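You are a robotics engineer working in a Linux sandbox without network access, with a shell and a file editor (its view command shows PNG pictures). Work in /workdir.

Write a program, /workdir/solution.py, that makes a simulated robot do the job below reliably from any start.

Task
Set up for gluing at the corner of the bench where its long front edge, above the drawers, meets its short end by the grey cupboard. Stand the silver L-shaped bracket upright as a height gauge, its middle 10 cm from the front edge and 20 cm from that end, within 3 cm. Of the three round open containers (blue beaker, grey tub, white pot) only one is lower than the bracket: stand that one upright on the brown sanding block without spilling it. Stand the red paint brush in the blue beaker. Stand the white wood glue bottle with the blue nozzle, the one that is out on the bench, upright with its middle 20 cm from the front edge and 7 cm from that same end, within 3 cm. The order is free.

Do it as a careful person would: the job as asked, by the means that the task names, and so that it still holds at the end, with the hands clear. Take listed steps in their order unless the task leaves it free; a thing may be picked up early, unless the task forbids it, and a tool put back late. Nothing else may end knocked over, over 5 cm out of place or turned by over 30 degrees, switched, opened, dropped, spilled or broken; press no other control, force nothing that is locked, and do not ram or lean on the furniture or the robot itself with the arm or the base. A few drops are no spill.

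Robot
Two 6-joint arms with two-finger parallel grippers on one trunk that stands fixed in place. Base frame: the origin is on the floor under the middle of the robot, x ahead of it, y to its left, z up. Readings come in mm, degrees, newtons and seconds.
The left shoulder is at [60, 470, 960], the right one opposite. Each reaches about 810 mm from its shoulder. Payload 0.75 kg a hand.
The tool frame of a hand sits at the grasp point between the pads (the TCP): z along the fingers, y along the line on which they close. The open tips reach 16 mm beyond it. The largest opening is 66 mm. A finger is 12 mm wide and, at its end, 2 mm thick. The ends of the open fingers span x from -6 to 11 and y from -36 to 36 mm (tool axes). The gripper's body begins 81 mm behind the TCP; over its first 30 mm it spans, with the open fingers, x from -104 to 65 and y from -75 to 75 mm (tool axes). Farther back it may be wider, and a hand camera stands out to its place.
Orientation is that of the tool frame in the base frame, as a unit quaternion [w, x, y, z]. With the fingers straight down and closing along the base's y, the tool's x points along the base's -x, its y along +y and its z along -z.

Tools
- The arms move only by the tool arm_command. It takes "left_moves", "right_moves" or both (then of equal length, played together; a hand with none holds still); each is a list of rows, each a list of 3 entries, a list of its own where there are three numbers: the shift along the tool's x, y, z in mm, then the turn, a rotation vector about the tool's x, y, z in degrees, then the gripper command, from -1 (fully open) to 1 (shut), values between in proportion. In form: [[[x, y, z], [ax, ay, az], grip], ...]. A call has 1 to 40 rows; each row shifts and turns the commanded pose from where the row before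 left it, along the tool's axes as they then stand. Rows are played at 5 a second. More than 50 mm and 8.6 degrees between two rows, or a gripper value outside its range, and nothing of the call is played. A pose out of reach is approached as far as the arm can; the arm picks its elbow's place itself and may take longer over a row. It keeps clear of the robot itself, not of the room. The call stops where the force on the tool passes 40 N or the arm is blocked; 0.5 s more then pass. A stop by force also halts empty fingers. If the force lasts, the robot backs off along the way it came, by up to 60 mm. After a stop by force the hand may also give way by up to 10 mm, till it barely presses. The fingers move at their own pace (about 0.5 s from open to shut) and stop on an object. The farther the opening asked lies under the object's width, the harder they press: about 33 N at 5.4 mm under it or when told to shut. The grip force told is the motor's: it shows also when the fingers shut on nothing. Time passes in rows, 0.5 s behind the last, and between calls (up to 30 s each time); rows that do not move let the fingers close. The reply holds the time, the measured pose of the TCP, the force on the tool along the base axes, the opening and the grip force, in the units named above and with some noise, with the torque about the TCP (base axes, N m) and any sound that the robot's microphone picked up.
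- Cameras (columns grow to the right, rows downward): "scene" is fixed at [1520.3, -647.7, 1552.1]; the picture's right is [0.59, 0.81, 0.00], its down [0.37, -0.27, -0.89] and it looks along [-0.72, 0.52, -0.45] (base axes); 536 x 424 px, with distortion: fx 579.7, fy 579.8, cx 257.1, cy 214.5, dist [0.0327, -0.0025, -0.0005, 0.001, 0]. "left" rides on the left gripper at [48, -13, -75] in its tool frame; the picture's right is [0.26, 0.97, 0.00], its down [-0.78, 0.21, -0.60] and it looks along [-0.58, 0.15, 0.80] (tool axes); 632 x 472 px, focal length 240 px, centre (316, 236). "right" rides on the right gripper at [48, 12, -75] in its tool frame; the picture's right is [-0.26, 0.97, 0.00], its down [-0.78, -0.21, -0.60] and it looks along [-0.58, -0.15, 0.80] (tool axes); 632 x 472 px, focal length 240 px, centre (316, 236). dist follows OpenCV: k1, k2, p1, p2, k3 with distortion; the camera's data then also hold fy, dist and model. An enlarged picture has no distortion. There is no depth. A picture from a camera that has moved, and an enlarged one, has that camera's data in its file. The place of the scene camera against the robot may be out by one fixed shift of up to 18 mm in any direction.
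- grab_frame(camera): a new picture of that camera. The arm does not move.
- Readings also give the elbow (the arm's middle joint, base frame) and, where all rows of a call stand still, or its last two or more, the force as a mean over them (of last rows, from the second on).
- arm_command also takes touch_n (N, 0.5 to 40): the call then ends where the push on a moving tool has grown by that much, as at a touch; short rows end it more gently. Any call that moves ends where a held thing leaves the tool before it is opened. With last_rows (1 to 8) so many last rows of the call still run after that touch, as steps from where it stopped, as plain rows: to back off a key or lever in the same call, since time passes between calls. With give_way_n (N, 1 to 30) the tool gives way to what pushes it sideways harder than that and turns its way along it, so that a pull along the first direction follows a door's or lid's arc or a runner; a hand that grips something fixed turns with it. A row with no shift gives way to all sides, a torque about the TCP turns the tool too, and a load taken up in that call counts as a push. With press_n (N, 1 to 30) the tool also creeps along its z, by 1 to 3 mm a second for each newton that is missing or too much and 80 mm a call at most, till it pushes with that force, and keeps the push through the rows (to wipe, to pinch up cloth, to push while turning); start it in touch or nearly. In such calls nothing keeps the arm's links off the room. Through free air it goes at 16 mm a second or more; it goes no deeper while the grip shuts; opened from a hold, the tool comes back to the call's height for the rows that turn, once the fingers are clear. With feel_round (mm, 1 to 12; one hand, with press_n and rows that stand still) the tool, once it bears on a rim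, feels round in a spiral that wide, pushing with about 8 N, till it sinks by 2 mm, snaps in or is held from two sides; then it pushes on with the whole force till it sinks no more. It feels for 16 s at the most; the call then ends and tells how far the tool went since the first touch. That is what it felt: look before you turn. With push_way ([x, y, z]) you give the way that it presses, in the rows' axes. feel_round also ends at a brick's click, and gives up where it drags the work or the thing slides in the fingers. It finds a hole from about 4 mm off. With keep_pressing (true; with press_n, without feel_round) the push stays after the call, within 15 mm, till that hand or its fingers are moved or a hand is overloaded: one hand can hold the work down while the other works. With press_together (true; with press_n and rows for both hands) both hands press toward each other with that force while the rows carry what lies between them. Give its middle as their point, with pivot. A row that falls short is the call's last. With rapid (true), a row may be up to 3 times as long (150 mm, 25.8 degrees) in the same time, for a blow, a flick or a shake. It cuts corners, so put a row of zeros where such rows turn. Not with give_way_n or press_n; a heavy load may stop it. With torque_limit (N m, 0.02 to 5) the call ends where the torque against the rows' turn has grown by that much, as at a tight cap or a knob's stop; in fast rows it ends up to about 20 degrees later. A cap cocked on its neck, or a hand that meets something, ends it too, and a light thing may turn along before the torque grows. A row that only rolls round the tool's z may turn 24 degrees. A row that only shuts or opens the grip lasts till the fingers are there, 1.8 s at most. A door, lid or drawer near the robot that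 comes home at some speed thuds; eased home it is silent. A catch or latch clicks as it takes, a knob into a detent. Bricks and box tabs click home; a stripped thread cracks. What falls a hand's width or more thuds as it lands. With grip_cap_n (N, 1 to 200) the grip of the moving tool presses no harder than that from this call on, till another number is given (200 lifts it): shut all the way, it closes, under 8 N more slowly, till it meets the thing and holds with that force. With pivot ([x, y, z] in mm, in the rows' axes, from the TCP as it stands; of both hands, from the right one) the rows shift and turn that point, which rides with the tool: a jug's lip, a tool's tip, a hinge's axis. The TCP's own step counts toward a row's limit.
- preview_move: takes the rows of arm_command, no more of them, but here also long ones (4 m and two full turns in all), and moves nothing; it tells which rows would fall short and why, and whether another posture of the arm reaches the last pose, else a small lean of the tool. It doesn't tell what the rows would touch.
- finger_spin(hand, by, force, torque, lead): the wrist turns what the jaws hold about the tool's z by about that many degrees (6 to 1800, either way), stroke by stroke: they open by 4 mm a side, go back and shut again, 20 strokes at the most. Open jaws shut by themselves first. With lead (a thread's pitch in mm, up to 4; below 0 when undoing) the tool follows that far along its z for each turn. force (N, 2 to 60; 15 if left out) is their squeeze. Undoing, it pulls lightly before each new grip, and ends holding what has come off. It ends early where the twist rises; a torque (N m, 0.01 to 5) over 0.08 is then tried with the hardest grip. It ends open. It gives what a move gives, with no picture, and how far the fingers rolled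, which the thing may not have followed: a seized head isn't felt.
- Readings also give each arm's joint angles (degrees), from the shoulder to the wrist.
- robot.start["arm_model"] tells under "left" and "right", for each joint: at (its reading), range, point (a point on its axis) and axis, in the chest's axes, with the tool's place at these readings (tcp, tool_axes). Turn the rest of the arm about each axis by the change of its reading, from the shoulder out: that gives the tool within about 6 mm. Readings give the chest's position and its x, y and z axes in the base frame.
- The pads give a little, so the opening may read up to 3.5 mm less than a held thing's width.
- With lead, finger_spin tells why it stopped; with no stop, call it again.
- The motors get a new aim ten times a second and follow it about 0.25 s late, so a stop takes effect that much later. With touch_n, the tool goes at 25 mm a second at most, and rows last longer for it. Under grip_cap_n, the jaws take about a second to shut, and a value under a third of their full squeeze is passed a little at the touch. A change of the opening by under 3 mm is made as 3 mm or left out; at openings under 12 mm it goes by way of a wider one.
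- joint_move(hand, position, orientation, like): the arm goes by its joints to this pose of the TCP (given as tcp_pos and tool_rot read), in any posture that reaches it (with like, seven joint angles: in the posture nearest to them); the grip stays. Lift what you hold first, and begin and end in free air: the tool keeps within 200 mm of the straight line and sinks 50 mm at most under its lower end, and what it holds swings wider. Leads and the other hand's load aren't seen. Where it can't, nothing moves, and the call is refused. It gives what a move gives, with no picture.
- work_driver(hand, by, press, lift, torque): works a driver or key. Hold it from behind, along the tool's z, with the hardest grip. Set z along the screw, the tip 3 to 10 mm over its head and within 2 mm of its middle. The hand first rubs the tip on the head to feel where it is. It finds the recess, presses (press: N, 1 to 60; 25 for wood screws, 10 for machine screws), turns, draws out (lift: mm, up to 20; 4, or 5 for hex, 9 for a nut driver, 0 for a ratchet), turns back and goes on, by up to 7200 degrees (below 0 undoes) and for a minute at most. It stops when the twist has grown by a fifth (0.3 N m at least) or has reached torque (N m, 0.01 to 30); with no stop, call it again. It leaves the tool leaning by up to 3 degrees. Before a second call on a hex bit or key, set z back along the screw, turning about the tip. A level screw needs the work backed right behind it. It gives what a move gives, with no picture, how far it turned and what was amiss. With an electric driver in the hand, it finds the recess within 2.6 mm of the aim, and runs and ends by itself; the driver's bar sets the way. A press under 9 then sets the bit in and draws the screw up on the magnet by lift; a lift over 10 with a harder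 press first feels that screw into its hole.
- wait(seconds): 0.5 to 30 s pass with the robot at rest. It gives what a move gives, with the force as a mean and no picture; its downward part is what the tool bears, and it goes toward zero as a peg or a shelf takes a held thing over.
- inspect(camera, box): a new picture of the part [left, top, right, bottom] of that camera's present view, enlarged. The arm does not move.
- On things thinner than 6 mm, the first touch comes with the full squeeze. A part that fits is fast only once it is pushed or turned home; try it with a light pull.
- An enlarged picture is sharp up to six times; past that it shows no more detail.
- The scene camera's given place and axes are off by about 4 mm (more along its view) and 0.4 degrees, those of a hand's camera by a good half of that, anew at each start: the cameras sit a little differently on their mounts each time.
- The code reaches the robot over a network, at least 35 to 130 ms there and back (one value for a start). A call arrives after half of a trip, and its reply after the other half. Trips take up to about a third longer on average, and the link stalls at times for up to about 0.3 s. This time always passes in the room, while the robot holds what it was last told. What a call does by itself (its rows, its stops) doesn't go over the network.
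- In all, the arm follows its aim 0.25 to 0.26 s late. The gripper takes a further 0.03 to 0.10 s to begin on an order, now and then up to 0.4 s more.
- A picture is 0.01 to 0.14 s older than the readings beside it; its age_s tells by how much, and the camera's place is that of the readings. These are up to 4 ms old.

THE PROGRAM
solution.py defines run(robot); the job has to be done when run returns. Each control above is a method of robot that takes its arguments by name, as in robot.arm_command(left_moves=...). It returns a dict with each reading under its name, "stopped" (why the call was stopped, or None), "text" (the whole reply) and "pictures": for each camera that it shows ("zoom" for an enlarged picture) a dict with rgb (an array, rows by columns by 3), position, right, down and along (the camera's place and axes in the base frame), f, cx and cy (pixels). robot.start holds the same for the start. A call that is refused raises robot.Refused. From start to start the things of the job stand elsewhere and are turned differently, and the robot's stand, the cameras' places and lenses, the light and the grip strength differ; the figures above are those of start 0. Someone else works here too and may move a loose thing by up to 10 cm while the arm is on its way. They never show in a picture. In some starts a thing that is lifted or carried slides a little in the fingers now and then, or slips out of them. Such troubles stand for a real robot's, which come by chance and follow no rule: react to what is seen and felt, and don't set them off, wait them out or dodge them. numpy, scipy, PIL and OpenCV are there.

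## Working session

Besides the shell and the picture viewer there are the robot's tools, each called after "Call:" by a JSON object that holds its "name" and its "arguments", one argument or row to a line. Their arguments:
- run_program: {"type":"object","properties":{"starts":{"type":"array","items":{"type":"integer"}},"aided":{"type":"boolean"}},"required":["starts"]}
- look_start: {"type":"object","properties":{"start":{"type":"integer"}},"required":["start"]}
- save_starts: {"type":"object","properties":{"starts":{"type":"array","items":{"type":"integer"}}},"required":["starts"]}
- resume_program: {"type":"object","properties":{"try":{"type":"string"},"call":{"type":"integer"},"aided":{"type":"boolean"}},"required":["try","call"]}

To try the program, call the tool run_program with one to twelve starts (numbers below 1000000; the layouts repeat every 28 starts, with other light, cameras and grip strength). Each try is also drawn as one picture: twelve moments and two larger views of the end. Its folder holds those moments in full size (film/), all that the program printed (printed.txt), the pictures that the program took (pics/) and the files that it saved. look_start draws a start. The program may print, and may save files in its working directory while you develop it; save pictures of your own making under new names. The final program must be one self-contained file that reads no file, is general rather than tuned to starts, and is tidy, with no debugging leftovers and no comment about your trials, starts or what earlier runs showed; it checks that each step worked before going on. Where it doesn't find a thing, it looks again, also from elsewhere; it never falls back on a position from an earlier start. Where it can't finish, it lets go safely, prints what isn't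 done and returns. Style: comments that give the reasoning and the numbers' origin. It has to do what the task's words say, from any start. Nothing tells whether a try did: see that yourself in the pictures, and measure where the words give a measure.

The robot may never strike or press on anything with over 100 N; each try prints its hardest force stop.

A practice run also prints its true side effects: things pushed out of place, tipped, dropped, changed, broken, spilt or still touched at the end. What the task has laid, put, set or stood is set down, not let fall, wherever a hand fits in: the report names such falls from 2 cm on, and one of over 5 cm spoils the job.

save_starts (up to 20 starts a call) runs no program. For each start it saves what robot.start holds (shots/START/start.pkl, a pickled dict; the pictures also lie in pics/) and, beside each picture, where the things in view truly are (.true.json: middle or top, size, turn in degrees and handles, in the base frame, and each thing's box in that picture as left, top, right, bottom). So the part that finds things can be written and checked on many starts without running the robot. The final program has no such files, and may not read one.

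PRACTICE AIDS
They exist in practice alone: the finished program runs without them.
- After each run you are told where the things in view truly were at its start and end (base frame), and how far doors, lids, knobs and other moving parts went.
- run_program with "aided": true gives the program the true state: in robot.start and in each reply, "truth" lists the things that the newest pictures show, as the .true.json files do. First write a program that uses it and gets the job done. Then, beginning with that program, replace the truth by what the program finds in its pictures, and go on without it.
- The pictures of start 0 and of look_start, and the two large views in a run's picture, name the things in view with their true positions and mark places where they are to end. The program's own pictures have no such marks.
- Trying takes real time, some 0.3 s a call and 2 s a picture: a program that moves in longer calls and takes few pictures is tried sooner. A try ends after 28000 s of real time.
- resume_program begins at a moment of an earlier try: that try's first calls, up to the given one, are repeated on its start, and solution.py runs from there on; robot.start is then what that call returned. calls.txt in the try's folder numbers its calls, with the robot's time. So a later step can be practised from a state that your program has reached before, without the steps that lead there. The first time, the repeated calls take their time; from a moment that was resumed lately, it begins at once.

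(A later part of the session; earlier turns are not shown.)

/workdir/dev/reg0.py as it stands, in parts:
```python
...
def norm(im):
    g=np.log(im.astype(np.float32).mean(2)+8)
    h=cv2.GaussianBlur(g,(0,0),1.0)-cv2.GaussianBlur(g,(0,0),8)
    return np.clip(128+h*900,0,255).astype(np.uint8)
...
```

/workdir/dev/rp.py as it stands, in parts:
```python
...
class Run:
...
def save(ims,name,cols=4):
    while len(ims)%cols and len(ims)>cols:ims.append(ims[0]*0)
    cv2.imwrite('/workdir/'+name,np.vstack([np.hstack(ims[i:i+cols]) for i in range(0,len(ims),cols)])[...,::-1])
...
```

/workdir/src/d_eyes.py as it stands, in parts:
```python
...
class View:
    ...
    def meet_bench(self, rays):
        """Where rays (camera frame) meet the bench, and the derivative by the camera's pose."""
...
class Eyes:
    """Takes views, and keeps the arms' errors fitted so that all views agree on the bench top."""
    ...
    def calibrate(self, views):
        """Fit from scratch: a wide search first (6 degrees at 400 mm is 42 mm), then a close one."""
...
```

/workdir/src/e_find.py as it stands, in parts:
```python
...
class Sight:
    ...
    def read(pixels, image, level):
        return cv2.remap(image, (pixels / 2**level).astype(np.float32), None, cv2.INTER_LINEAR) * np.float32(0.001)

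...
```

```bash
cd /workdir; sed -n 1,290p src/h_job.py
```

```text
# ---------------------------------------------------------------- the job

# The pot, 40 mm high, is the only container lower than the 60 mm bracket (beaker 80, tub 85).
# The bracket goes first, while the hand still has room round it, and the tall bottle last,
# because at its place it stands in the left arm's way.
ORDER = "bracket", "pot", "brush", "bottle"
PLACES = {"bracket": (100, 200), "bottle": (200, 70)}  # from the front edge and from the end
SUPPORT = {"pot": "block", "brush": "beaker"}
AIMS = {"bracket": "the bracket standing at its place", "pot": "the white pot standing on the sanding block",
        "brush": "the brush standing in the beaker", "bottle": "the glue bottle standing at its place"}

LEAN = 14.0  # the brush's tilt when its foot is in the beaker's middle and its neck at the rim
HANDOVER = 3.0  # the cost of passing the brush to the other hand, on the scale of Planner.cost
AWKWARD = 2.8  # from this cost on, a grip on the lying brush has one finger too high
PATIENCE = 6  # failures of one step after which it is given up


class Grip(NamedTuple):
    """The squeeze, and the range of openings that shows the thing to be between the pads."""
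    force: float
    narrowest: float
    widest: float


# Widths: bracket 2.5 or 40, pot 60, cap 29, brush 11 to 41. Only the thin pot needs a cap on the squeeze.
GRIPS = {"bracket": Grip(200, 0.5, 44), "pot": Grip(20, 50, 65), "bottle": Grip(200, 22, 40), "brush": Grip(200, 6, 46)}


def stands(thing):
    return thing.name == "pot" or thing.name != "brush" and thing.pose[2, 2] > 0.9


def grips_on(thing):
    """Ways to grip a thing: tool poses in its frame, the opening to come with, and a cost each.

    The far places are in reach only with the fingers tilted forward, and the camera goes
    underneath, because the box across from it stands out twice as far.
    """
    if thing.name == "bracket":  # by a plate: on its faces, or else on its edges, which hold less well
        heading, tilt = grid([90, -90, 0, 180], np.arange(35, 66 if stands(thing) else 81, 5))
        on_edges = heading % 180 == 0
        return (shift(-28.7, 0, 42) @ pointing(heading, tilt) @ shift(z=-9),
                np.where(on_edges, 62, 30), 2 * on_edges + ((tilt - 50) / 30) ** 2)
    if thing.name == "pot":  # from outside and low down, where it tapers to less than the opening
        heading, tilt = grid(np.arange(0, 360, 10), [40, 47, 54])
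        return shift(z=15) @ pointing(heading, tilt) @ shift(z=-9), np.full(len(tilt), OPEN), ((tilt - 50) / 20) ** 2
    if thing.name == "bottle":  # by the cap, which suits every heading and lets it hang upright
        heading, tilt = grid(np.arange(0, 360, 10), [50, 60, 70, 80] if stands(thing) else range(20, 121, 10))
        return shift(z=143) @ pointing(heading, tilt) @ shift(z=-7), np.full(len(tilt), 54), ((tilt - 70) / 30) ** 2
    # The brush, across its handle or ferrule, from whichever side is on top.
    # The tips go 10 mm past its middle line, or till their lowest corner meets the bench.
    at, turn, sideways, pitch = grid([-62, -44, -24, 30], [0, 180], np.arange(-15, 16, 5), np.arange(-50, 51, 10))
    top = max(range(0, 360, 90), key=lambda roll: (thing.pose @ spin(0, roll))[2, 2])
    width = np.interp(at, [-62, -44, -24, 30], [11] * 4 if top % 180 else [24.5, 21, 16, 41])
    freedom = 1 if is_level(thing.pose) else 2  # a handle off the bench leaves room to come from the side
    tools = thing.pose @ shift(at, 0, 6.5) @ spin(0, top) @ spin(2, turn) @ spin(0, freedom * sideways) @ spin(1, 180 + pitch)
    above = tools[:, 2, 3] - BENCH - 6 * abs(tools[:, 2, 0]) - (width / 2 + 1) * abs(tools[:, 2, 1])
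    return (np.linalg.inv(thing.pose) @ shift(z=-np.minimum(above, 10)) @ tools @ shift(z=-TIP),
            np.maximum(width + 18, 34), (sideways / 11) ** 2 + (pitch / 70) ** 2 + ((at + 10) / 60) ** 2)


def grips_in_air():
    """Ways to take the brush's handle from the other hand, across its width or its thickness."""
    at, side, angle, roll = grid([-70, -55, -24], [0, 90, 180, 270], [50, 65, 80, 95], [0, 180])
    tools = shift(at, 0, 6.5) @ spin(0, side) @ spin(1, 90 + angle) @ spin(2, roll) @ shift(z=-6)
    return tools, np.where(side % 180, 36, 46), ((at + 62) / 40) ** 2


class Job:
    def __init__(self, robot):
        self.link = Link(robot)
        self.arms = self.left, self.right = Arm(self.link, "left"), Arm(self.link, "right")
        self.things = {thing.name: thing for thing in make_things()}
        self.scene = Scene(self.link, self.arms, self.things)
        self.plan = Planner(self.scene)
        self.random, self.unease, self.surveys = np.random.default_rng(0), 0, 0

    def other(self, arm):
        return self.right if arm is self.left else self.left

    def holder(self):
        return next((arm for arm in self.arms if arm.held), None)

    def varied(self, costs):
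        """After failures some chance enters the costs, so that the same choice is not made again."""
        return costs + self.unease * self.random.random(len(costs))

    # ---- moving and looking

    def travel(self, arm, pose):
        path = self.plan.route(arm, arm.q, arm.chain.joints(pose), np.array([12, 15, 20, 20, 20, 25.0]))
        arm.follow(path, 22 if arm.held else 40)

    def rest(self, *arms):
        for arm in arms:
            x, y, z, *turn = SURVEY[arm.side][-1]
            pose = shift(x, y, z) @ pointing(*turn)
            if abs(arm.q - arm.chain.joints(pose)).max() > 5:
                self.travel(arm, pose)
            if arm.asked < OPEN:  # the fingers hide least when wide open
                arm.set_jaws(OPEN)

    def room(self, arm, path):
        return self.plan.room(arm, path, arm.opening, arm.held and (arm.held, arm.grip))

    def retreat(self, arm, ways):
        """Go by whichever of the ways (mm back along the fingers, mm up) has most room."""
        now, choices = arm.pose, []
        for back, up in ways:
            path = arm.line(now, shift(z=up) @ now @ shift(z=-back))
            if (Chain.strain(path) < NEVER).all() and abs(np.diff(np.vstack([arm.q, path]), axis=0)).max() < 20:
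                choices.append((np.minimum(self.room(arm, path), 25).mean() + up / 50, path))
        if choices:
            arm.follow(max(choices, key=lambda choice: choice[0])[1], 10)

    def tour(self, arm):
        """Views from an arm's survey poses; on later tours these are shifted, to see from elsewhere."""
        views = []
        for numbers in SURVEY[arm.side][:-1]:
            x, y, z, *turn = (numbers + bool(self.surveys) * self.random.uniform(-1, 1, (30, 6)) * (30, 30, 8, 12, 5, 10)).T
            poses = shift(x, y, z) @ pointing(*turn)
            able = poses[self.plan.cost(arm, poses, arm.opening, least=15) < NEVER]
            with suppress(Blocked):  # by the other arm; the remaining views will do
                for pose in able[:1]:
                    self.travel(arm, pose)
                    views.append(self.scene.eyes.shoot(arm, TILES))
        self.rest(arm)
        return views

    def survey(self):
        """Look from all round with each free hand, and find everything afresh."""
        free, first, views = [arm for arm in self.arms if not arm.held], self.scene.bench is None, []
        if not first:
            for arm in free:  # straight up first, as something may stand where it is not expected
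                if arm.balls()[:, 2].min() < BENCH + TALLEST:
                    self.retreat(arm, [(0, 150), (40, 120), (0, 90), (40, 50), (0, 0)])
            self.rest(*free)
        self.plan.floor = BENCH + TALLEST
        try:
            self.rest(*free[::-1])
            for arm in self.arms:
                views += self.tour(arm) if arm in free else []
                views.append(self.scene.eyes.shoot(arm, TILES))
        finally:
            self.plan.floor = BENCH
            self.surveys += 1
        if first:
            self.scene.eyes.calibrate(views)
            log('calibrated', len(self.scene.eyes.wood), len(views))
        self.scene.find_all(views)

    # ---- taking and leaving

    def best_grip(self, arm, thing, grips, later=None):
        """The cheapest grip that is in reach and has room; `later` rates a grip for what follows."""
        tools, openings, costs = grips
        costs = self.varied(costs)
        for opening in np.unique(openings):
            these = openings == opening
            costs[these] += self.plan.cost_in(arm, thing.pose @ tools[these], opening, spare=[thing])
        best = NEVER, None, None
        for k in np.argsort(costs)[:200]:
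            if costs[k] < best[0]:
                cost = costs[k] + (later(arm, tools[k], openings[k]) if later else 0)
                best = min(best, (cost, tools[k], openings[k]), key=lambda choice: choice[0])
        return best

    def take(self, arm, thing, choice):
        """Go in and grip, looking again on the way in case the thing has been moved."""
        cost, grip, opening = choice
        if grip is None:
            raise Blocked(f"no way to grip the {thing.name}")
        log('grip', thing.name, arm.side, round(cost, 2), opening, arm.chain.joints(thing.pose @ grip).round(), 'at %.0f side %.0f pitch %.0f' % (grip[0, 3] + 16 * grip[0, 2], np.degrees(np.arcsin(abs(grip[2, 1]))), np.degrees(np.arcsin(grip[0, 2]))))
        arm.opened = opening
        arm.set_jaws(opening)
        self.travel(arm, thing.pose @ grip @ shift(z=-BACK))
        for back, within, nudges in (BACK, 6, 4), (28, 2.5, 4), (0, 3, 2):
            tool = thing.pose @ grip
            if back < BACK:
                arm.slide(tool @ shift(z=-back), 10 if back else 6)
            arm.settle(tool @ shift(z=-back), within, nudges)
            log('  settle', back, np.linalg.norm(twist_between(arm.pose, tool @ shift(z=-back))[:3]))
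            self.scene.look(thing)
            if thing.period != 360:  # gripped on its axis: its turn does not matter
                grip = np.linalg.solve(thing.pose, shift(*(thing.pose @ grip - tool)[:3, 3]) @ tool)
        if thing.name == "brush" and carry(thing.pose @ grip, [(0, 0, TIP)])[0, 2] < BENCH + 8:
            arm.asked = opening - 10
            arm.slide(shift(z=-6) @ thing.pose @ grip, 4)  # the tips must stay down on the bench as they close
        force, narrowest, widest = GRIPS[thing.name]
        arm.set_jaws(0, grip_cap_n=force)
        off = twist_between(thing.pose @ grip, arm.pose)
        log('  closed', arm.opening, self.link.state[arm.side + '_finger_force'], off.round(1))
        if not narrowest < arm.opening < widest:
            arm.set_jaws(opening)
            raise Trouble(f"the fingers missed the {thing.name}")
        off[1] = 0  # the fingers have pushed it to their middle
        arm.held, arm.grip, arm.troubles = thing, np.linalg.inv(grip @ screw(off)), 0.0

    def best_hand(self, thing, later):
        """The arm that suits best, and its grip. The left one is nearer to the corner, so it is favoured."""
        choices = {arm: self.best_grip(arm, thing, grips_on(thing), later) for arm in self.arms}
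        arm = min(self.arms, key=lambda arm: choices[arm][0] + (arm is self.right))
        return arm, choices[arm]

    def make_room(self, thing, later):
        """If something that was put in its place bars every grip on a thing, set it aside for now."""
        for blocker in (self.things[name] for name in ("bottle", "bracket", "pot") if self.done(name)):
            pose, blocker.pose = blocker.pose, None
            cost = self.best_hand(thing, later)[1][0]
            blocker.pose = pose
            if cost < NEVER:
                poses, costs = self.spare_places(blocker)
                for taken in pose, thing.pose:
                    costs += np.maximum(220 - np.linalg.norm((poses - taken)[:, :2, 3], axis=1), 0) / 15
                log('MAKE ROOM', blocker.name)
                self.move(blocker, lambda: (poses, costs))
                self.rest(*self.arms)
                return

    def pick(self, thing, later):
        """Take a thing and lift it."""
        self.rest(*self.arms)
        self.scene.look(thing)
        arm, choice = self.best_hand(thing, later)
        if choice[0] >= NEVER and not self.done(thing.name):
            self.make_room(thing, later)
            arm, choice = self.best_hand(thing, later)
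        self.take(arm, thing, choice)
        # A lying bottle may swing down from its cap, so it needs its own length below it.
        goal = shift(z=150 if thing.name == "bottle" and not stands(thing) else LIFT) @ arm.pose
        arm.slide(goal, 6)
        arm.settle(goal, 7, 3)
        self.scene.look(thing)

    def let_go(self, arm):
        """Open, and leave along the fingers; a little higher, as the soft arm sags when it turns back."""
        arm.held = None
        arm.set_jaws(arm.opened)
        arm.slide(shift(z=10) @ arm.pose @ shift(z=-BACK), 10)

    @staticmethod
    def level_way(start, goals):
        """x, y, z and turn of an upright thing now, and LIFT above each goal."""
        start = np.r_[start[:3, 3], bearing(start[:3, 0])]
        return start, np.c_[goals[:, :3, 3] + (0, 0, LIFT), start[3] + wrap(bearing(goals[:, :3, 0]) - start[3])]

    @staticmethod
    def level_joints(arm, grip, points):
        x, y, z, yaw = np.moveaxis(points, -1, 0)
        return arm.chain.joints(flat(x, y, yaw, z) @ grip)

    def rate_places(self, thing, places, arm, grip, opening):
        """The cost of setting a thing down at each of the places, with the tool at `grip` in its frame."""
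        poses, costs = places
        if stands(thing):  # the wrist must get there without turning over, as the thing has to stay upright
            way = self.level_joints(arm, grip, np.linspace(*np.broadcast_arrays(*self.level_way(thing.pose, poses)), 12))
            steps = np.nan_to_num(abs(np.diff(way, axis=0)).max((0, 2)), nan=360)
            costs = costs + Chain.strain(way[1:-1]).max(0) / 2 + (steps / 25) ** 2 + NEVER * (steps > 60)
        return (costs + self.plan.cost(arm, shift(z=LIFT) @ poses @ grip, opening, load=(thing, np.linalg.inv(grip)))
                + self.plan.cost_in(arm, poses @ grip, opening, spare=[thing, self.things.get(SUPPORT.get(thing.name))]))

    def carry_to(self, arm, pose):
        """Bring the held thing to LIFT above a pose; one that is upright stays so all the way."""
        grip = np.linalg.inv(arm.grip)
        if stands(arm.held):
            start, goals = self.level_way(arm.held.pose, pose[None])
            arm.follow(self.plan.route(arm, start, goals[0], np.array([60, 60, 40, 20.0]),
                                       partial(self.level_joints, arm, grip)), 18)
        else:
            self.travel(arm, shift(z=LIFT) @ pose @ grip)

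    def put(self, arm, places, support=None):
        """Set the held thing down at the best of the poses that `places()` lists with their costs."""
        thing = arm.held
        self.rest(self.other(arm))
        costs = self.varied(self.rate_places(thing, places(), arm, np.linalg.inv(arm.grip), arm.opened))
        if costs.min() >= NEVER:
            raise Blocked(f"no room to set the {thing.name} down")
        log('place', thing.name, costs.min().round(2))
        self.carry_to(arm, places()[0][costs.argmin()])
        self.scene.look(support or thing)
        pose = places()[0][costs.argmin()]
        goal = pose @ np.linalg.inv(arm.grip)
        arm.settle(shift(z=12) @ goal)
        arm.slide(shift(z=-4) @ goal, 4)  # the soft joints make this a light touch
        log('  down', (arm.pose - goal)[:3, 3].round(1), self.link.state[arm.side + '_force'])
        thing.pose = shift(*(arm.pose - goal)[:2, 3]) @ pose
        self.let_go(arm)
```

```bash
cd /workdir; sed -n 290,560p src/h_job.py; cat dev/run_dev.py dev/final_run.py final.sh build.sh
```

```text
        self.let_go(arm)
        self.scene.look(thing)

    def move(self, thing, places, support=None):
        if not self.holder():
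            self.pick(thing, lambda *how: self.rate_places(thing, places(), *how).min())
        self.put(self.holder(), places, support)

    def on_bench(self, from_front, from_end):
        """Poses round a place on the bench. Up to 18 of the 30 mm allowed may be spent on room."""
        off, way, yaw = grid([9, 18], np.radians(np.arange(0, 360, 60)), np.arange(0, 360, 15))
        off, way, yaw = np.r_[np.zeros(24), off], np.r_[np.zeros(24), way], np.r_[yaw[:24], yaw]
        return self.scene.bench @ flat(from_end + off * np.cos(way), from_front + off * np.sin(way), yaw, 0), (off / 10) ** 2

    def on_block(self):
        yaw = np.arange(0, 360, 10)
        return flat(*self.things["block"].pose[:2, 3], yaw, BENCH + BLOCK), np.zeros(len(yaw))

    def spare_places(self, thing):
        """Poses for setting a thing aside, the nearer the cheaper. The board begins 270 mm back and 370 along."""
        along, behind, yaw = grid(np.arange(70, 500, 50), np.arange(70, 400, 50), np.arange(0, 360, 30))
        frames = (self.scene.bench @ flat(along, behind, yaw, 0))[(behind < 200) | (along < 290)]
        poses = np.vstack([frames @ thing.stance(roll, 0) for roll in range(0, 360 if thing.name == "brush" else 1, 90)])
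        return poses, np.linalg.norm((poses - thing.pose)[:, :2, 3], axis=1) / 50 + 2 * (abs(poses[:, 2, 2]) < 0.5)

    # ---- the brush

    def in_beaker(self):
        """Poses of the brush in the beaker, bristles down: upright, leaning on the rim, and a cost.

        It should lean away from the bottle's way, toward the front and the far end.
        """
        turn, side = grid(np.arange(0, 360, 15), [-1, 1])
        foot = flat(*self.things["beaker"].pose[:2, 3], turn, BENCH + 4)
        upright, leaning = (foot @ spin(1, 90 + lean) @ shift(-88, 0, -6.5) for lean in (0 * side, LEAN * side))
        way = (leaning - upright)[:, :3, 0] @ self.scene.bench[:3, :3] / np.sin(np.radians(LEAN))
        return upright, leaning, 1 + way @ (0.8, -0.6, 0)

    def rate_dips(self, arm, grip, opening):
        """The cost of each of those poses, with the tool at `grip` in the brush's frame."""
        upright, leaning, costs = self.in_beaker()
        brush = self.things["brush"]
        load = brush, np.linalg.inv(grip)
        return (costs + self.plan.cost(arm, shift(z=100) @ upright @ grip, opening, load=load, alone=True)
                + self.plan.cost(arm, upright @ grip, opening, spare=[brush], alone=True)
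                + self.plan.cost_in(arm, leaning @ grip, opening, spare=[brush], alone=True))

    def second_grips(self, taker):
        """The grips in the air, each with the cost of bringing the brush into the beaker by it."""
        tools, openings, costs = grips_in_air()
        return tools, openings, costs + [self.rate_dips(taker, *how).min() for how in zip(tools, openings)]

    @staticmethod
    def beside(grips, first, opened):
        """The same grips, with the cost of coming close to a hand that has the grip `first`."""
        tools, openings, costs = grips
        own = placed(first, hand_balls(opened))
        gaps = np.array([apart(placed(tool @ shift(z=[0, -20, -45]), hand_balls(opening)), own).min()
                         if cost < NEVER else 0 for tool, opening, cost in zip(*grips)])
        return tools, openings, costs + (np.maximum(20 - gaps, 0) / 10) ** 2 + NEVER * (gaps < 5)

    def hand_over(self, giver, taker):
        """Meet low over the bench, with the brush turned so that the other hand's grip suits the beaker."""
        brush = giver.held
        tools, openings, costs = grips = self.beside(self.second_grips(taker), np.linalg.inv(giver.grip), giver.opened)
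        along, behind, height, *turn = grid([150, 220, 290, 340], [70, 140], [90, 130, 170],
                                            range(0, 360, 30), [0, 30, 60, 90], range(0, 360, 30))
        offers = self.scene.bench @ shift(along, behind, height) @ pointing(*turn)
        total = self.plan.cost_in(giver, offers, giver.opened, load=(brush, giver.grip), least=15, alone=True)
        offers, total = offers[total < 4], self.varied(total[total < 4])
        total += self.plan.risk(brush, offers @ giver.grip) / 2
        total += np.min([costs[k] + self.plan.cost_in(taker, offers @ giver.grip @ tools[k], openings[k],
                                                      spare=[brush], least=10, alone=True)
                         for k in np.argsort(costs)[:16]], axis=0)
        if not (total < NEVER).any():
            raise Blocked("no place to hand the brush over")
        log('handover', total.min().round(2), np.linalg.solve(self.scene.bench, offers[total.argmin()])[:3, 3], giver.chain.joints(offers[total.argmin()]).round())
        self.travel(giver, offers[total.argmin()])
        giver.settle(offers[total.argmin()], 8, 2)
        self.scene.look(brush)
        self.take(taker, brush, self.best_grip(taker, brush, grips))
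        self.let_go(giver)
        self.scene.look(brush)

    def draw_near(self):
        """Lay a fingertip on the brush's ferrule and draw it to where it can be gripped better.

        Far out and lying across the arm's reach, it could be gripped only with one finger high.
        """
        brush, arm = self.things["brush"], self.right

        def touch():
            spot = carry(brush.pose, [(25, 0, 6.5)])[0] + (0, 0, 6.5 + 13 * abs(brush.pose[2, 1]))
            return shift(*spot) @ pointing(bearing(spot - arm.chain.shoulder), 42) @ shift(-6, 0, -TIP)

        tools, _, costs = grips_on(brush)
        others = [thing for thing in self.things.values() if thing is not brush and thing.pose is not None]
        choices = []
        for pull in spots(np.arange(-100, 1, 20), np.arange(-100, 101, 20), [0]):
            pose = shift(*pull) @ brush.pose
            if np.linalg.solve(self.scene.bench, pose)[1, 3] > 45 and all(
                    thing.gap(carry(pose, brush.balls()[:, :3])).min() > 30 for thing in others):
                choices.append(((costs + Chain.strain(arm.chain.joints(pose @ tools))).min()
                                + np.linalg.norm(pull) / 100, pull))
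        cost, pull = min(choices, key=lambda choice: choice[0], default=(NEVER, None))
        if cost >= NEVER or np.linalg.norm(pull) < 30 or self.plan.cost_in(arm, touch(), 0, spare=[brush]) >= NEVER:
            return
        log('draw', round(cost, 2), pull, arm.chain.joints(touch()).round())
        arm.set_jaws(0)
        self.travel(arm, shift(z=30) @ touch())
        arm.settle(shift(z=25) @ touch())
        self.scene.look(brush)
        pressed = shift(z=-7) @ touch()  # some 4 N, by the joints' softness
        arm.slide(pressed, 6)
        arm.slide(shift(*pull) @ pressed, 8)
        arm.slide(shift(z=60) @ arm.pose)
        brush.pose = shift(*pull) @ brush.pose

    def pick_brush(self):
        """Take the brush by the grip that leaves the easiest way into the beaker, with or without a handover."""
        brush = self.things["brush"]
        self.rest(*self.arms)
        if min(self.best_grip(arm, brush, grips_on(brush))[0] for arm in self.arms) > AWKWARD:
            self.draw_near()
        seconds = {arm: self.second_grips(self.other(arm)) for arm in self.arms}
        self.pick(brush, lambda arm, *how: min(self.rate_dips(arm, *how).min(),
                                               HANDOVER + self.beside(seconds[arm], *how)[2].min()))

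    def stand_brush(self):
        brush = self.things["brush"]
        if not self.holder():
            self.pick_brush()
        arm = self.holder()
        if self.rate_dips(arm, np.linalg.inv(arm.grip), arm.opened).min() > HANDOVER + 2:
            self.hand_over(arm, self.other(arm))
            arm = self.holder()
        self.rest(self.other(arm))
        costs = self.varied(self.rate_dips(arm, np.linalg.inv(arm.grip), arm.opened))
        if costs.min() >= NEVER:
            raise Blocked("no room to bring the brush into the beaker")
        log('dip', arm.side, costs.min().round(2))

        def tool(above, leaning=False):
            return shift(z=above) @ self.in_beaker()[leaning][costs.argmin()] @ np.linalg.inv(arm.grip)

        self.travel(arm, tool(100))
        arm.settle(tool(100), 6)
        self.scene.look(self.things["beaker"])
        arm.settle(tool(88))
        arm.slide(tool(6), 9)
        arm.slide(tool(4, leaning=True), 6)  # let go upright, it would topple against the rim
        arm.slide(tool(-3, leaning=True), 4)
        log('  down', twist_between(tool(0, True), arm.pose).round(1), self.link.state[arm.side + '_force'])
        brush.pose = arm.pose @ arm.grip
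        self.let_go(arm)
        self.scene.look(brush)

    # ---- the whole job

    def step(self, name):
        thing, support = self.things[name], self.things.get(SUPPORT.get(name))
        for needed in thing, support or thing:
            if needed.lost:
                raise Blocked(f"the {needed.name} was not found")
        if name == "brush":
            self.stand_brush()
        elif name == "pot":
            self.move(thing, self.on_block, support)
        else:
            self.move(thing, partial(self.on_bench, *PLACES[name]))

    def done(self, name):
        """Whether a thing was last seen as the task wants it, with a margin for what sight may be off."""
        thing, support = self.things[name], self.things.get(SUPPORT.get(name))
        if thing.lost or support and support.lost or any(arm.held is thing for arm in self.arms):
            return False
        pose = np.linalg.solve(support.pose if support else self.scene.bench, thing.pose)
        if name == "brush":  # steep, with its lower end down inside the 80 mm beaker
            x, y, z = min(carry(pose, [(-88, 0, 6.5), (88, 0, 6.5)]), key=lambda end: end[2])
            return abs(pose[2, 0]) > 0.7 and np.hypot(x, y) < 34 and z < 30
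        x, y, z = pose[:3, 3]
        if name == "pot":  # the block's top is 110 x 62 mm
            return pose[2, 2] > 0.98 and z > 20 and abs(x) < 35 and abs(y) < 15
        return pose[2, 2] > 0.98 and z < 10 and np.hypot(*np.subtract((y, x), PLACES[name])) < 23

    def confirm(self):
        """Take the hands away and look over the result."""
        self.rest(*self.arms)
        for name in ORDER:
            if not self.things[name].lost:
                self.scene.look(self.things[name])

    def recover(self, trouble):
        """Get clear after a trouble, and look afresh unless it is known what has changed."""
        for arm in self.arms:
            if arm.held:
                arm.held.pose = arm.pose @ arm.grip
                if arm.opening < GRIPS[arm.held.name].narrowest:
                    arm.held = None
        for arm in self.arms:
            room = self.room(arm, arm.q[None])[0]
            if arm.held and room < -3:  # the brush is inside the beaker
                self.retreat(arm, [(0, 100), (0, 60)])
            if not arm.held and arm.asked == 0 and arm.opening > 0.5:  # shut on something by chance
                arm.set_jaws(arm.opened)
            if not arm.held and room < 25:
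                self.retreat(arm, [(BACK, 0), (50, 25), (25, 45), (0, 50), (35, 0), (0, 25)])
        if not isinstance(trouble, Moved):
            self.survey()

    def give_up(self):
        """The last resort: lower what is still held till it meets something, let go, and leave."""
        for arm in self.arms:
            with suppress(*self.link.failures):
                if arm.held:
                    points = carry(arm.pose @ arm.grip, arm.held.balls()[:, :3])
                    drops = np.arange(0, points[:, 2].min() - BENCH + 3, 3)
                    for thing in self.things.values():
                        if thing is not arm.held and thing.pose is not None:
                            drops = drops[np.cumsum(thing.gap(points - drops[:, None, None] * (0, 0, 1)).min(1) < 0) == 0]
                    arm.slide(shift(z=-drops.max(initial=0)) @ arm.pose, 5)
                    self.let_go(arm)
            with suppress(*self.link.failures):
                self.rest(arm)

    def work(self):
        """Do the steps in their order; one that is blocked waits till another has been done."""
        failures, blocked, trouble = Counter(), Counter(), Trouble("nothing has been seen yet")
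        while failures[None] < PATIENCE:  # None counts what goes wrong between the steps
            name = None
            try:
                if trouble:
                    self.recover(trouble)
                    trouble = None
                    tell(self)
                arm = self.holder()
                waiting = [name for name in ORDER if not self.done(name) and failures[name] < PATIENCE]
                if arm and (arm.troubles >= 2 or arm.held.name not in waiting):
                    log('ASIDE')
                    places = self.spare_places(arm.held)
                    self.put(arm, lambda: places)
                elif waiting:
                    name = arm.held.name if arm else min(waiting, key=blocked.__getitem__)
                    self.unease = min(int(failures[name]), 2)
                    log('STEP', name)
                    self.step(name)
                    failures[name] += 0.25  # so that doing it over and over comes to an end, too
                    blocked.clear()
                else:
                    self.confirm()
                    if all(self.done(name) or failures[name] >= PATIENCE for name in ORDER):
                        return
            except self.link.failures as error:
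                log('TROUBLE', type(error).__name__, error, *([] if isinstance(error, Trouble) else [traceback.format_exc()]))
                trouble, weight = error, 0.25 if isinstance(error, Moved) else 1
                failures[name] += weight
                blocked[name] += isinstance(error, Blocked)
                for arm in self.arms:
                    arm.troubles += weight
        self.give_up()

import pickle,traceback,time
np.set_printoptions(suppress=True,linewidth=200)
LOG=open('log.txt','w')
class Rec:
    def __init__(s,robot):s.robot=robot;s.start=robot.start;s.Refused=robot.Refused;s.calls=[];s.truth={};s.clock=0
    def __getattr__(s,name):
        def call(**k):
            r=getattr(s.robot,name)(**k);s.clock=r.get('clock',s.clock)
            s.calls.append((name,k,{a:b for a,b in r.items() if a!='pictures'}))
            if r.get('stopped'):log('STOP',r['stopped'][:14],*[(r[s+'_force'],np.delete(r[s+'_joint angles'],2).round().astype(int).tolist()) for s in('left','right') if s+'_moves' in k])
            for t in r.get('truth') or ():
                if 'centre' in t:s.truth[t['name']]=t
            return r
        return call
REC=None
EVENTS=[]
def log(*a):
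    if a[0]=='TROUBLE':EVENTS.append('%d %s'%(len(REC.calls),str(a[2]).replace('stopped in row','').replace('the ','')[:48]))
    print(len(REC.calls),'%.0fs'%REC.clock,*a,file=LOG,flush=True)
def tell(job):
    log('KNOWN',*['%s %s'%(t.name[:3],'LOST' if t.lost else '%d,%d,%d/%d'%(*t.pose[:3,3],bearing(t.pose[:3,0]))+('' if t.pose[2,2]>.9999 else ' up%s'%t.pose[2,:3].round(2))) for t in job.things.values()])
LOOKS=[]
def hook(name):
    f=getattr(Scene,name)
    def g(self,arg,*a,**k):
        LOOKS.append(dict(kind=name,call=len(REC.calls),focus=getattr(arg,'name',None),bench=self.bench,poses={n:t.pose for n,t in self.things.items()},
            arms=[dict(error=a.error,wood=a.wood,held=a.held and a.held.name,grip=a.grip,opened=a.opened) for a in self.arms]))
        return f(self,arg,*a,**k)
    setattr(Scene,name,g)
hook('look');hook('find_all')
def run(robot):
    global REC
    REC=Rec(robot);job=Job(REC)
    try:
        job.work();print('done',[n for n in ORDER if job.done(n)],*EVENTS,sep='|')
        tell(job)
    except Exception as e:
        log(traceback.format_exc());print(repr(e))
    pickle.dump(({a:b for a,b in robot.start.items() if a!='pictures'},REC.calls,LOOKS),open('calls.pkl','wb'))


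def run(robot):
    job = Job(robot)
    job.work()
    missing = [AIMS[name] for name in ORDER if not job.done(name)]
    print("Not done: " + "; ".join(missing) + "." if missing else "The job is done.")
cd /workdir; cat src/*.py dev/final_run.py | grep -vE '^\s*(log|tell)\(' > solution.py
cd /workdir; cat src/*.py dev/run_dev.py > solution.py
```

```bash
cd /workdir; grep -E "calibrated" runs/016_start*/log.txt; cat dev/t8.py; cat dev/rp.py; ls runs/016_start21 runs/016_start21/pics | head -40; ls dev
```

```text
runs/016_start10/log.txt:65 87s calibrated 4672 12
runs/016_start14/log.txt:65 92s calibrated 4776 12
runs/016_start15/log.txt:65 91s calibrated 4019 12
runs/016_start16/log.txt:65 92s calibrated 4803 12
runs/016_start17/log.txt:65 91s calibrated 2174 12
runs/016_start18/log.txt:65 93s calibrated 4223 12
runs/016_start19/log.txt:66 93s calibrated 3838 12
runs/016_start20/log.txt:65 93s calibrated 4287 12
runs/016_start21/log.txt:65 88s calibrated 1459 12
runs/016_start7/log.txt:65 92s calibrated 4542 12
# replay find_all of runs:  run[:look]
exec(open('/workdir/dev/rp.py').read().split("if __name__")[0])
QUIET[0]=True;ims=[];FITS=[];rf=Scene.refit
def refit(*a,**k):FITS.append(rf(*a,**k));return FITS[-1]
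Scene.refit=refit
for a in sys.argv[1:]:
    run,_,k=a.partition(':');r=Run(run);ks=[i for i,L in enumerate(r.looks) if L['kind']=='find_all'];k=ks[int(k or 0)]
    job=r.job(k);views=r.views(job,k);sights=[Sight(v) for v in views];sc=job.scene
    if sc.bench is None:sc.bench=next(L['bench'] for L in r.looks if L['bench'] is not None)
    tr=r.truth(r.looks[k]['call']);out=[]
    for t in job.things.values():
        if any(a.held is t for a in job.arms):continue
        t0=time.time();FITS.clear();f=sc.seek(t,sights);t.pose=f.pose if f else None
        e=np.linalg.norm(t.pose[:2,3]-tr[NAMES[t.name]]['centre'][:2]) if f and NAMES[t.name] in tr else -1
        sec=max([g.merit for g in FITS if g.seen>1.5 and (not f or np.linalg.norm((g.pose-f.pose)[:3,3])>25)],default=0)
        out.append('(%.2f)'%sec+'%s %s %.0fs'%(t.name[:3],'%.2f/%.0f e%.0f%s'%(f.merit,f.seen,e,'' if f.pose[2,2]>.9999 else ' up%s'%f.pose[2,:3].round(2)) if f else None,time.time()-t0))
    print(a,' | '.join(out),flush=True)
# offline replay of the looks of a dev run
import sys,pickle,time,glob,os,json
for f in sorted(glob.glob('/workdir/src/*.py')): exec(compile(open(f).read(),f,'exec'))
np.set_printoptions(suppress=True,linewidth=200,precision=2)
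QUIET=[False]
def log(*a):
    if not QUIET[0]:print(*a)
NAMES=dict(beaker='water beaker',block='sanding block',bottle='glue bottle',tub='glue tub',brush='paint brush',pot='glue pot',bracket='angle bracket')
class Run:
    def __init__(s,run):
        s.run=run=run if os.path.exists(run) else '/workdir/runs/'+run
        s.start,s.calls,s.looks=pickle.load(open(run+'/calls.pkl','rb'))
        files=sorted((f for f in glob.glob(run+'/pics/*.png') if not os.path.basename(f).startswith('000_')),key=lambda f:int(os.path.basename(f).split('_')[0]))
        idx=[i for i,c in enumerate(s.calls) if c[0] in('grab_frame','inspect')]
        s.file=dict(zip(idx,files[-len(idx):]));s.Refused=KeyboardInterrupt
    def pic(s,i):
        f=s.file[i];d=json.load(open(f[:-3]+'json'));d['rgb']=cv2.imread(f)[...,::-1].copy();return d
    def state(s,call):
        return next((c[2] for c in s.calls[:call][::-1] if 'left_tcp_pos' in c[2]),s.start)
    def truth(s,call):
        out={}
        for c in s.calls[:call]:
            for t in c[2].get('truth') or ():out[t['name']]=t
        return out
    def grab_frame(s,camera):
        assert s.calls[s.at][0]=='grab_frame',s.at;s.at+=1;return {'pictures':{camera:s.pic(s.at-1)}}
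    def inspect(s,camera,box):
        if s.calls[s.at][0]!='inspect':return {'pictures':{'zoom':s.pic(s.at-1)}}
        s.at+=1;return {'pictures':{'zoom':s.pic(s.at-1)}}
    def job(s,k):
        L=s.looks[k];job=Job(s);job.link.state=s.state(L['call']);s.at=L['call'];job.scene.bench=L['bench']
        for n,p in L['poses'].items():job.things[n].pose=p;job.things[n].lost=p is None
        for a,d in zip(job.arms,L['arms']):
            a.error,a.wood,a.grip=d['error'],d['wood'],d['grip'];a.held=job.things.get(d['held']);a.forget_aim()
            a.opened=d.get('opened',OPEN)
            if a.held:a.held.pose=a.pose@a.grip
        return job
    def view(s,job,i):
        """the view whose grab_frame is call index i"""
        arm=job.arms[s.calls[i][1]['camera']=='right'];keep=job.link.state;job.link.state=s.state(i);pics=[s.pic(i)];j=i+1
        while j<len(s.calls) and s.calls[j][0]=='inspect':pics.append(s.pic(j));j+=1
        v=View(arm,pics);v.other_arm=job.arms[arm is job.arms[0]].balls();job.link.state=keep;return v
    def views(s,job,k):
        L=s.looks[k];out=[]
        if L['kind']=='look':
            i=L['call']
            while i<len(s.calls) and s.calls[i][0] in('grab_frame','inspect') and len(out)<2:
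                if s.calls[i][0]=='grab_frame':out.append(s.view(job,i))
                i+=1
        else:
            lo=s.looks[k-1]['call']+4 if k else 0
            out=[s.view(job,i) for i in range(lo,L['call']) if s.calls[i][0]=='grab_frame']
        return out
    def list(s):
        for k,L in enumerate(s.looks):print(k,L['kind'],L['call'],L['focus'],[a['held'] for a in L['arms']])
def draw(view,things,at=None,size=420,out=420):
    im=view.image[...,:3].copy();z=out/size
    c=view.project(at) if at is not None else np.array(im.shape[1::-1])/2
    M=np.array([[z,0,out/2-z*c[0]],[0,z,out/2-z*c[1]]]);im=cv2.warpAffine(im,M,(out,out),flags=cv2.INTER_AREA if z<1 else cv2.INTER_LINEAR)
    for t,pose,col in things:
        for p in view.project(carry(pose,t.marks(carry(np.linalg.inv(pose),[view.pose[:3,3]])[0])[0][:,:3])):cv2.circle(im,tuple((M@[*p,1]).round().astype(int).tolist()),1,col,-1)
    return im
def save(ims,name,cols=4):
    while len(ims)%cols and len(ims)>cols:ims.append(ims[0]*0)
    cv2.imwrite('/workdir/'+name,np.vstack([np.hstack(ims[i:i+cols]) for i in range(0,len(ims),cols)])[...,::-1])
def span(view,at,mm):return int(view.lens[0,0]*mm/np.linalg.norm(view.pose[:3,3]-at))
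if __name__=='__main__' and len(sys.argv)>1 and sys.argv[0].endswith('rp.py'):
    r=Run(sys.argv[1])
    if len(sys.argv)==2:r.list()
    else:
        ims=[]
        for k in map(int,sys.argv[2:]):
            job=r.job(k);views=r.views(job,k);f=job.things[r.looks[k]['focus']];held=[a.held for a in job.arms if a.held];before={t:t.pose for t in job.things.values() if t.pose is not None};r.at=r.looks[k]['call']
            try:job.scene.look(f)
            except Trouble as e:print('!!',e)
            at=carry(before[f],f.balls()[:,:3]).mean(0)
            for v in views:ims.append(draw(v,[(t,p,(255,0,0)) for t,p in before.items()]+[(t,t.pose,(0,255,0)) for t in {f,*held} if t.pose is not None],at,min(1100,span(v,at,190))))
        save(ims,'o.png')
runs/016_start21:
calls.pkl
calls.txt
film
film.png
log.txt
pics
printed.txt
solution.py

runs/016_start21/pics:
000_left.json
000_left.png
000_right.json
000_right.png
000_scene.json
000_scene.png
008_left.json
008_left.png
009_zoom.json
009_zoom.png
010_zoom.json
010_zoom.png
011_zoom.json
011_zoom.png
013_left.json
013_left.png
014_zoom.json
014_zoom.png
015_zoom.json
015_zoom.png
016_zoom.json
016_zoom.png
019_left.json
019_left.png
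020_zoom.json
020_zoom.png
021_zoom.json
021_zoom.png
022_zoom.json
a.png
an1.py
an2.py
ba.py
base0.py
c1.py
conv7.py
design.py
design2.py
ed.py
f1.py
f2.py
fake.py
final_run.py
fitstat.py
k0.py
kin0.py
lib.py
m_right.png
m_scene.png
off.py
reg0.py
reg1.py
rp.py
run_dev.py
run_survey.py
show.py
t1.py
t10.py
t11.py
t12.py
t13.py
t2.py
t3.py
t4.py
t5.py
t6.py
t7.py
t8.py
t9.py
tab.py
tab2.py
tr.py
v1.py
v2.py
```

```bash
cd /workdir; cat > dev/c2.py <<'E'
# replay first calibration of runs
exec(open('/workdir/dev/rp.py').read().split("if __name__")[0])
adj=Eyes.adjust
def adjust(self,tol):
    w=adj(self,tol)
    print(' adjust',len(w),'ties',sum(len(t[2]) for t in self.ties),[a.error[:6].round(1).tolist() for a in self.arms])
    if '-v' in sys.argv:
        out=[]
        for a,b,ra,rb in sorted(self.ties,key=lambda t:(self.views.index(t[0]),self.views.index(t[1]))):
            m=np.linalg.norm(a.meet_bench(ra)[0]-b.meet_bench(rb)[0],axis=1)
            out.append('%d-%d:%d/%d'%(self.views.index(a),self.views.index(b),(m<1).sum(),len(m)))
        print('   ',*out); print('    own',np.array([abs(v.own[3:]).max() for v in self.views]).round(2))
    return w
Eyes.adjust=adjust
def first(run):
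    r=Run(run);job=r.job(0)
    for a in job.arms:a.error=np.zeros(12)
    return r,job,r.views(job,0)
if sys.argv[0].endswith('c2.py'):
  for run in sys.argv[1:]:
    if run[0]=='-':continue
    r,job,views=first(run);t0=time.time();job.scene.eyes.calibrate(views);print(run,'%.0fs'%(time.time()-t0),[np.exp(a.wood).round() for a in job.arms],[int(v.on_wood.sum()/1000) for v in views])
    if '-i' in sys.argv:
        save([cv2.resize(v.image[...,:3],(421,315),interpolation=cv2.INTER_AREA) for v in views],'o.png')
E
export OMP_NUM_THREADS=1 OPENBLAS_NUM_THREADS=1; python3 dev/c2.py 016_start16 016_start17 016_start21 -v -i
```

```text
 adjust 1956 ties 2557 [[0.3, -0.0, -0.2, -0.4, 0.1, -1.7], [-1.0, -0.3, 0.1, 1.7, 1.1, -0.7]]
    0-2:39/48 0-6:58/62 0-10:26/43 0-11:15/33 1-3:49/53 1-6:57/65 1-10:26/46 1-11:17/34 2-3:72/83 2-4:50/63 2-5:71/81 2-6:84/100 2-7:73/93 2-8:46/54 2-9:74/91 2-10:85/104 2-11:52/75 3-6:65/78 3-7:40/50 3-10:51/74 4-6:56/72 4-10:35/57 4-11:26/40 5-6:69/92 5-7:46/68 5-10:49/69 6-7:50/68 6-8:31/47 6-9:60/75 6-10:58/83 6-11:47/66 7-9:64/76 7-10:48/71 8-10:50/67 8-11:47/55 9-10:65/79 9-11:51/58 10-11:76/84
    own [0.21 0.11 0.25 0.19 0.22 0.12 0.13 0.28 0.07 0.2  0.17 0.11]
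 adjust 4803 ties 5436 [[0.3, -0.1, -0.0, -0.4, 0.1, -1.7], [-1.0, -0.4, 0.2, 1.8, 1.1, -0.7]]
    0-2:97/109 0-6:106/122 0-10:79/92 0-11:78/89 1-3:83/96 1-6:113/121 1-10:80/91 1-11:65/81 2-3:148/172 2-4:116/132 2-5:147/161 2-6:178/209 2-7:179/199 2-8:97/115 2-9:178/186 2-10:206/226 2-11:148/161 3-6:140/157 3-10:133/160 3-11:97/112 4-6:132/148 4-9:97/104 4-10:94/111 5-6:133/170 5-7:119/134 5-10:126/146 6-7:130/152 6-8:79/97 6-9:143/153 6-10:160/186 6-11:127/140 7-9:153/159 7-10:167/182 8-10:118/139 8-11:103/120 9-10:173/184 9-11:116/124 10-11:175/196
    own [0.24 0.14 0.31 0.26 0.29 0.14 0.15 0.37 0.11 0.27 0.17 0.09]
016_start16 7s [array([144., 118.,  90.], dtype=float32), array([142., 115.,  84.], dtype=float32)] [171, 204, 421, 302, 248, 305, 439, 348, 183, 353, 425, 280]
 adjust 431 ties 1627 [[-0.9, 0.5, -0.2, 2.4, 2.0, 2.6], [-1.2, -0.1, -0.1, 1.9, 2.4, 0.8]]
    0-2:0/24 0-6:5/47 0-10:0/26 0-11:0/24 1-3:0/34 1-6:6/40 1-10:0/28 1-11:0/15 2-3:27/71 2-4:20/54 2-5:0/27 2-6:0/36 2-7:9/43 2-8:4/24 2-9:22/59 2-10:21/71 2-11:7/36 3-6:0/22 3-10:6/45 3-11:4/24 4-6:0/21 4-9:1/44 4-10:0/30 5-6:0/86 5-7:0/39 5-10:0/40 6-7:0/34 6-8:0/17 6-9:0/45 6-10:0/49 6-11:0/38 7-8:32/43 7-9:76/90 7-10:40/62 8-10:41/56 9-10:53/66 9-11:38/53 10-11:56/64
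    own [0.04 0.02 0.04 0.04 0.07 0.04 0.03 0.02 0.02 0.04 0.03 0.05]
 adjust 2174 ties 2461 [[-1.4, -0.4, 0.9, 3.4, 2.2, 3.0], [-0.6, -0.0, -0.0, 1.9, 2.4, 0.7]]
    0-2:0/1 0-6:91/97 0-10:0/1 0-11:0/2 1-3:0/2 1-6:78/85 1-10:0/2 1-11:0/0 2-3:114/130 2-4:48/74 2-5:0/5 2-6:0/5 2-7:149/154 2-8:88/89 2-9:170/175 2-10:172/178 2-11:130/133 3-6:0/2 3-10:84/98 3-11:72/83 4-6:0/1 4-9:27/47 4-10:29/55 5-6:0/5 5-7:0/8 5-10:0/6 6-7:0/3 6-8:0/3 6-9:0/3 6-10:0/2 6-11:0/2 7-9:161/169 7-10:152/160 8-10:106/124 8-11:97/103 9-10:164/166 9-11:121/131 10-11:146/157
    own [0.14 0.1  0.16 0.2  0.32 0.33 0.13 0.04 0.04 0.04 0.04 0.08]
016_start17 7s [array([140., 113.,  87.], dtype=float32), array([146., 117.,  89.], dtype=float32)] [141, 171, 354, 254, 185, 310, 410, 330, 179, 340, 389, 266]
 adjust 403 ties 1372 [[1.9, 0.2, 0.1, -2.6, 3.0, -0.7], [0.5, -0.2, -0.2, 0.5, 1.7, -2.2]]
    0-2:10/30 0-6:54/59 0-7:2/15 0-10:0/17 1-5:45/52 1-6:59/68 1-10:0/17 1-11:0/12 2-3:64/79 2-4:28/42 2-5:6/42 2-6:8/45 2-7:1/48 2-8:0/19 2-9:0/72 2-10:0/34 2-11:0/18 3-6:6/25 3-10:0/27 3-11:0/16 4-6:44/56 4-9:0/16 4-10:0/10 5-6:65/88 5-7:0/22 5-10:0/19 6-7:1/32 6-8:0/3 6-9:0/23 6-10:0/25 6-11:0/13 7-9:15/70 7-10:0/27 8-10:0/21 8-11:0/52 9-10:0/29 9-11:0/37 10-11:1/92
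    own [0.07 0.06 0.12 0.05 0.07 0.04 0.08 0.04 0.   0.05 0.01 0.03]
 adjust 1459 ties 1831 [[1.9, 0.1, 0.2, -2.7, 3.0, -0.7], [0.5, -0.6, 0.2, 0.4, 1.5, -2.5]]
    0-5:97/104 0-6:115/119 0-10:0/0 0-11:0/0 1-3:95/102 1-6:109/114 1-10:1/1 1-11:0/1 2-3:152/176 2-4:99/102 2-5:190/196 2-6:173/191 2-7:1/22 2-8:0/0 2-9:1/5 2-10:1/2 2-11:0/1 3-6:104/123 3-10:0/2 3-11:0/2 4-6:94/97 4-10:1/1 4-11:0/0 5-6:176/200 5-7:2/19 5-10:0/0 6-7:3/14 6-8:0/0 6-9:0/3 6-10:0/1 6-11:0/1 7-9:48/150 7-10:0/3 8-10:0/1 8-11:0/2 9-10:0/3 9-11:0/2 10-11:2/71
    own [0.09 0.06 0.13 0.06 0.09 0.06 0.1  0.05 0.01 0.04 0.05 0.03]
016_start21 7s [array([142., 115.,  87.], dtype=float32), array([148., 122.,  95.], dtype=float32)] [175, 204, 412, 287, 195, 338, 422, 350, 195, 344, 499, 331]
```

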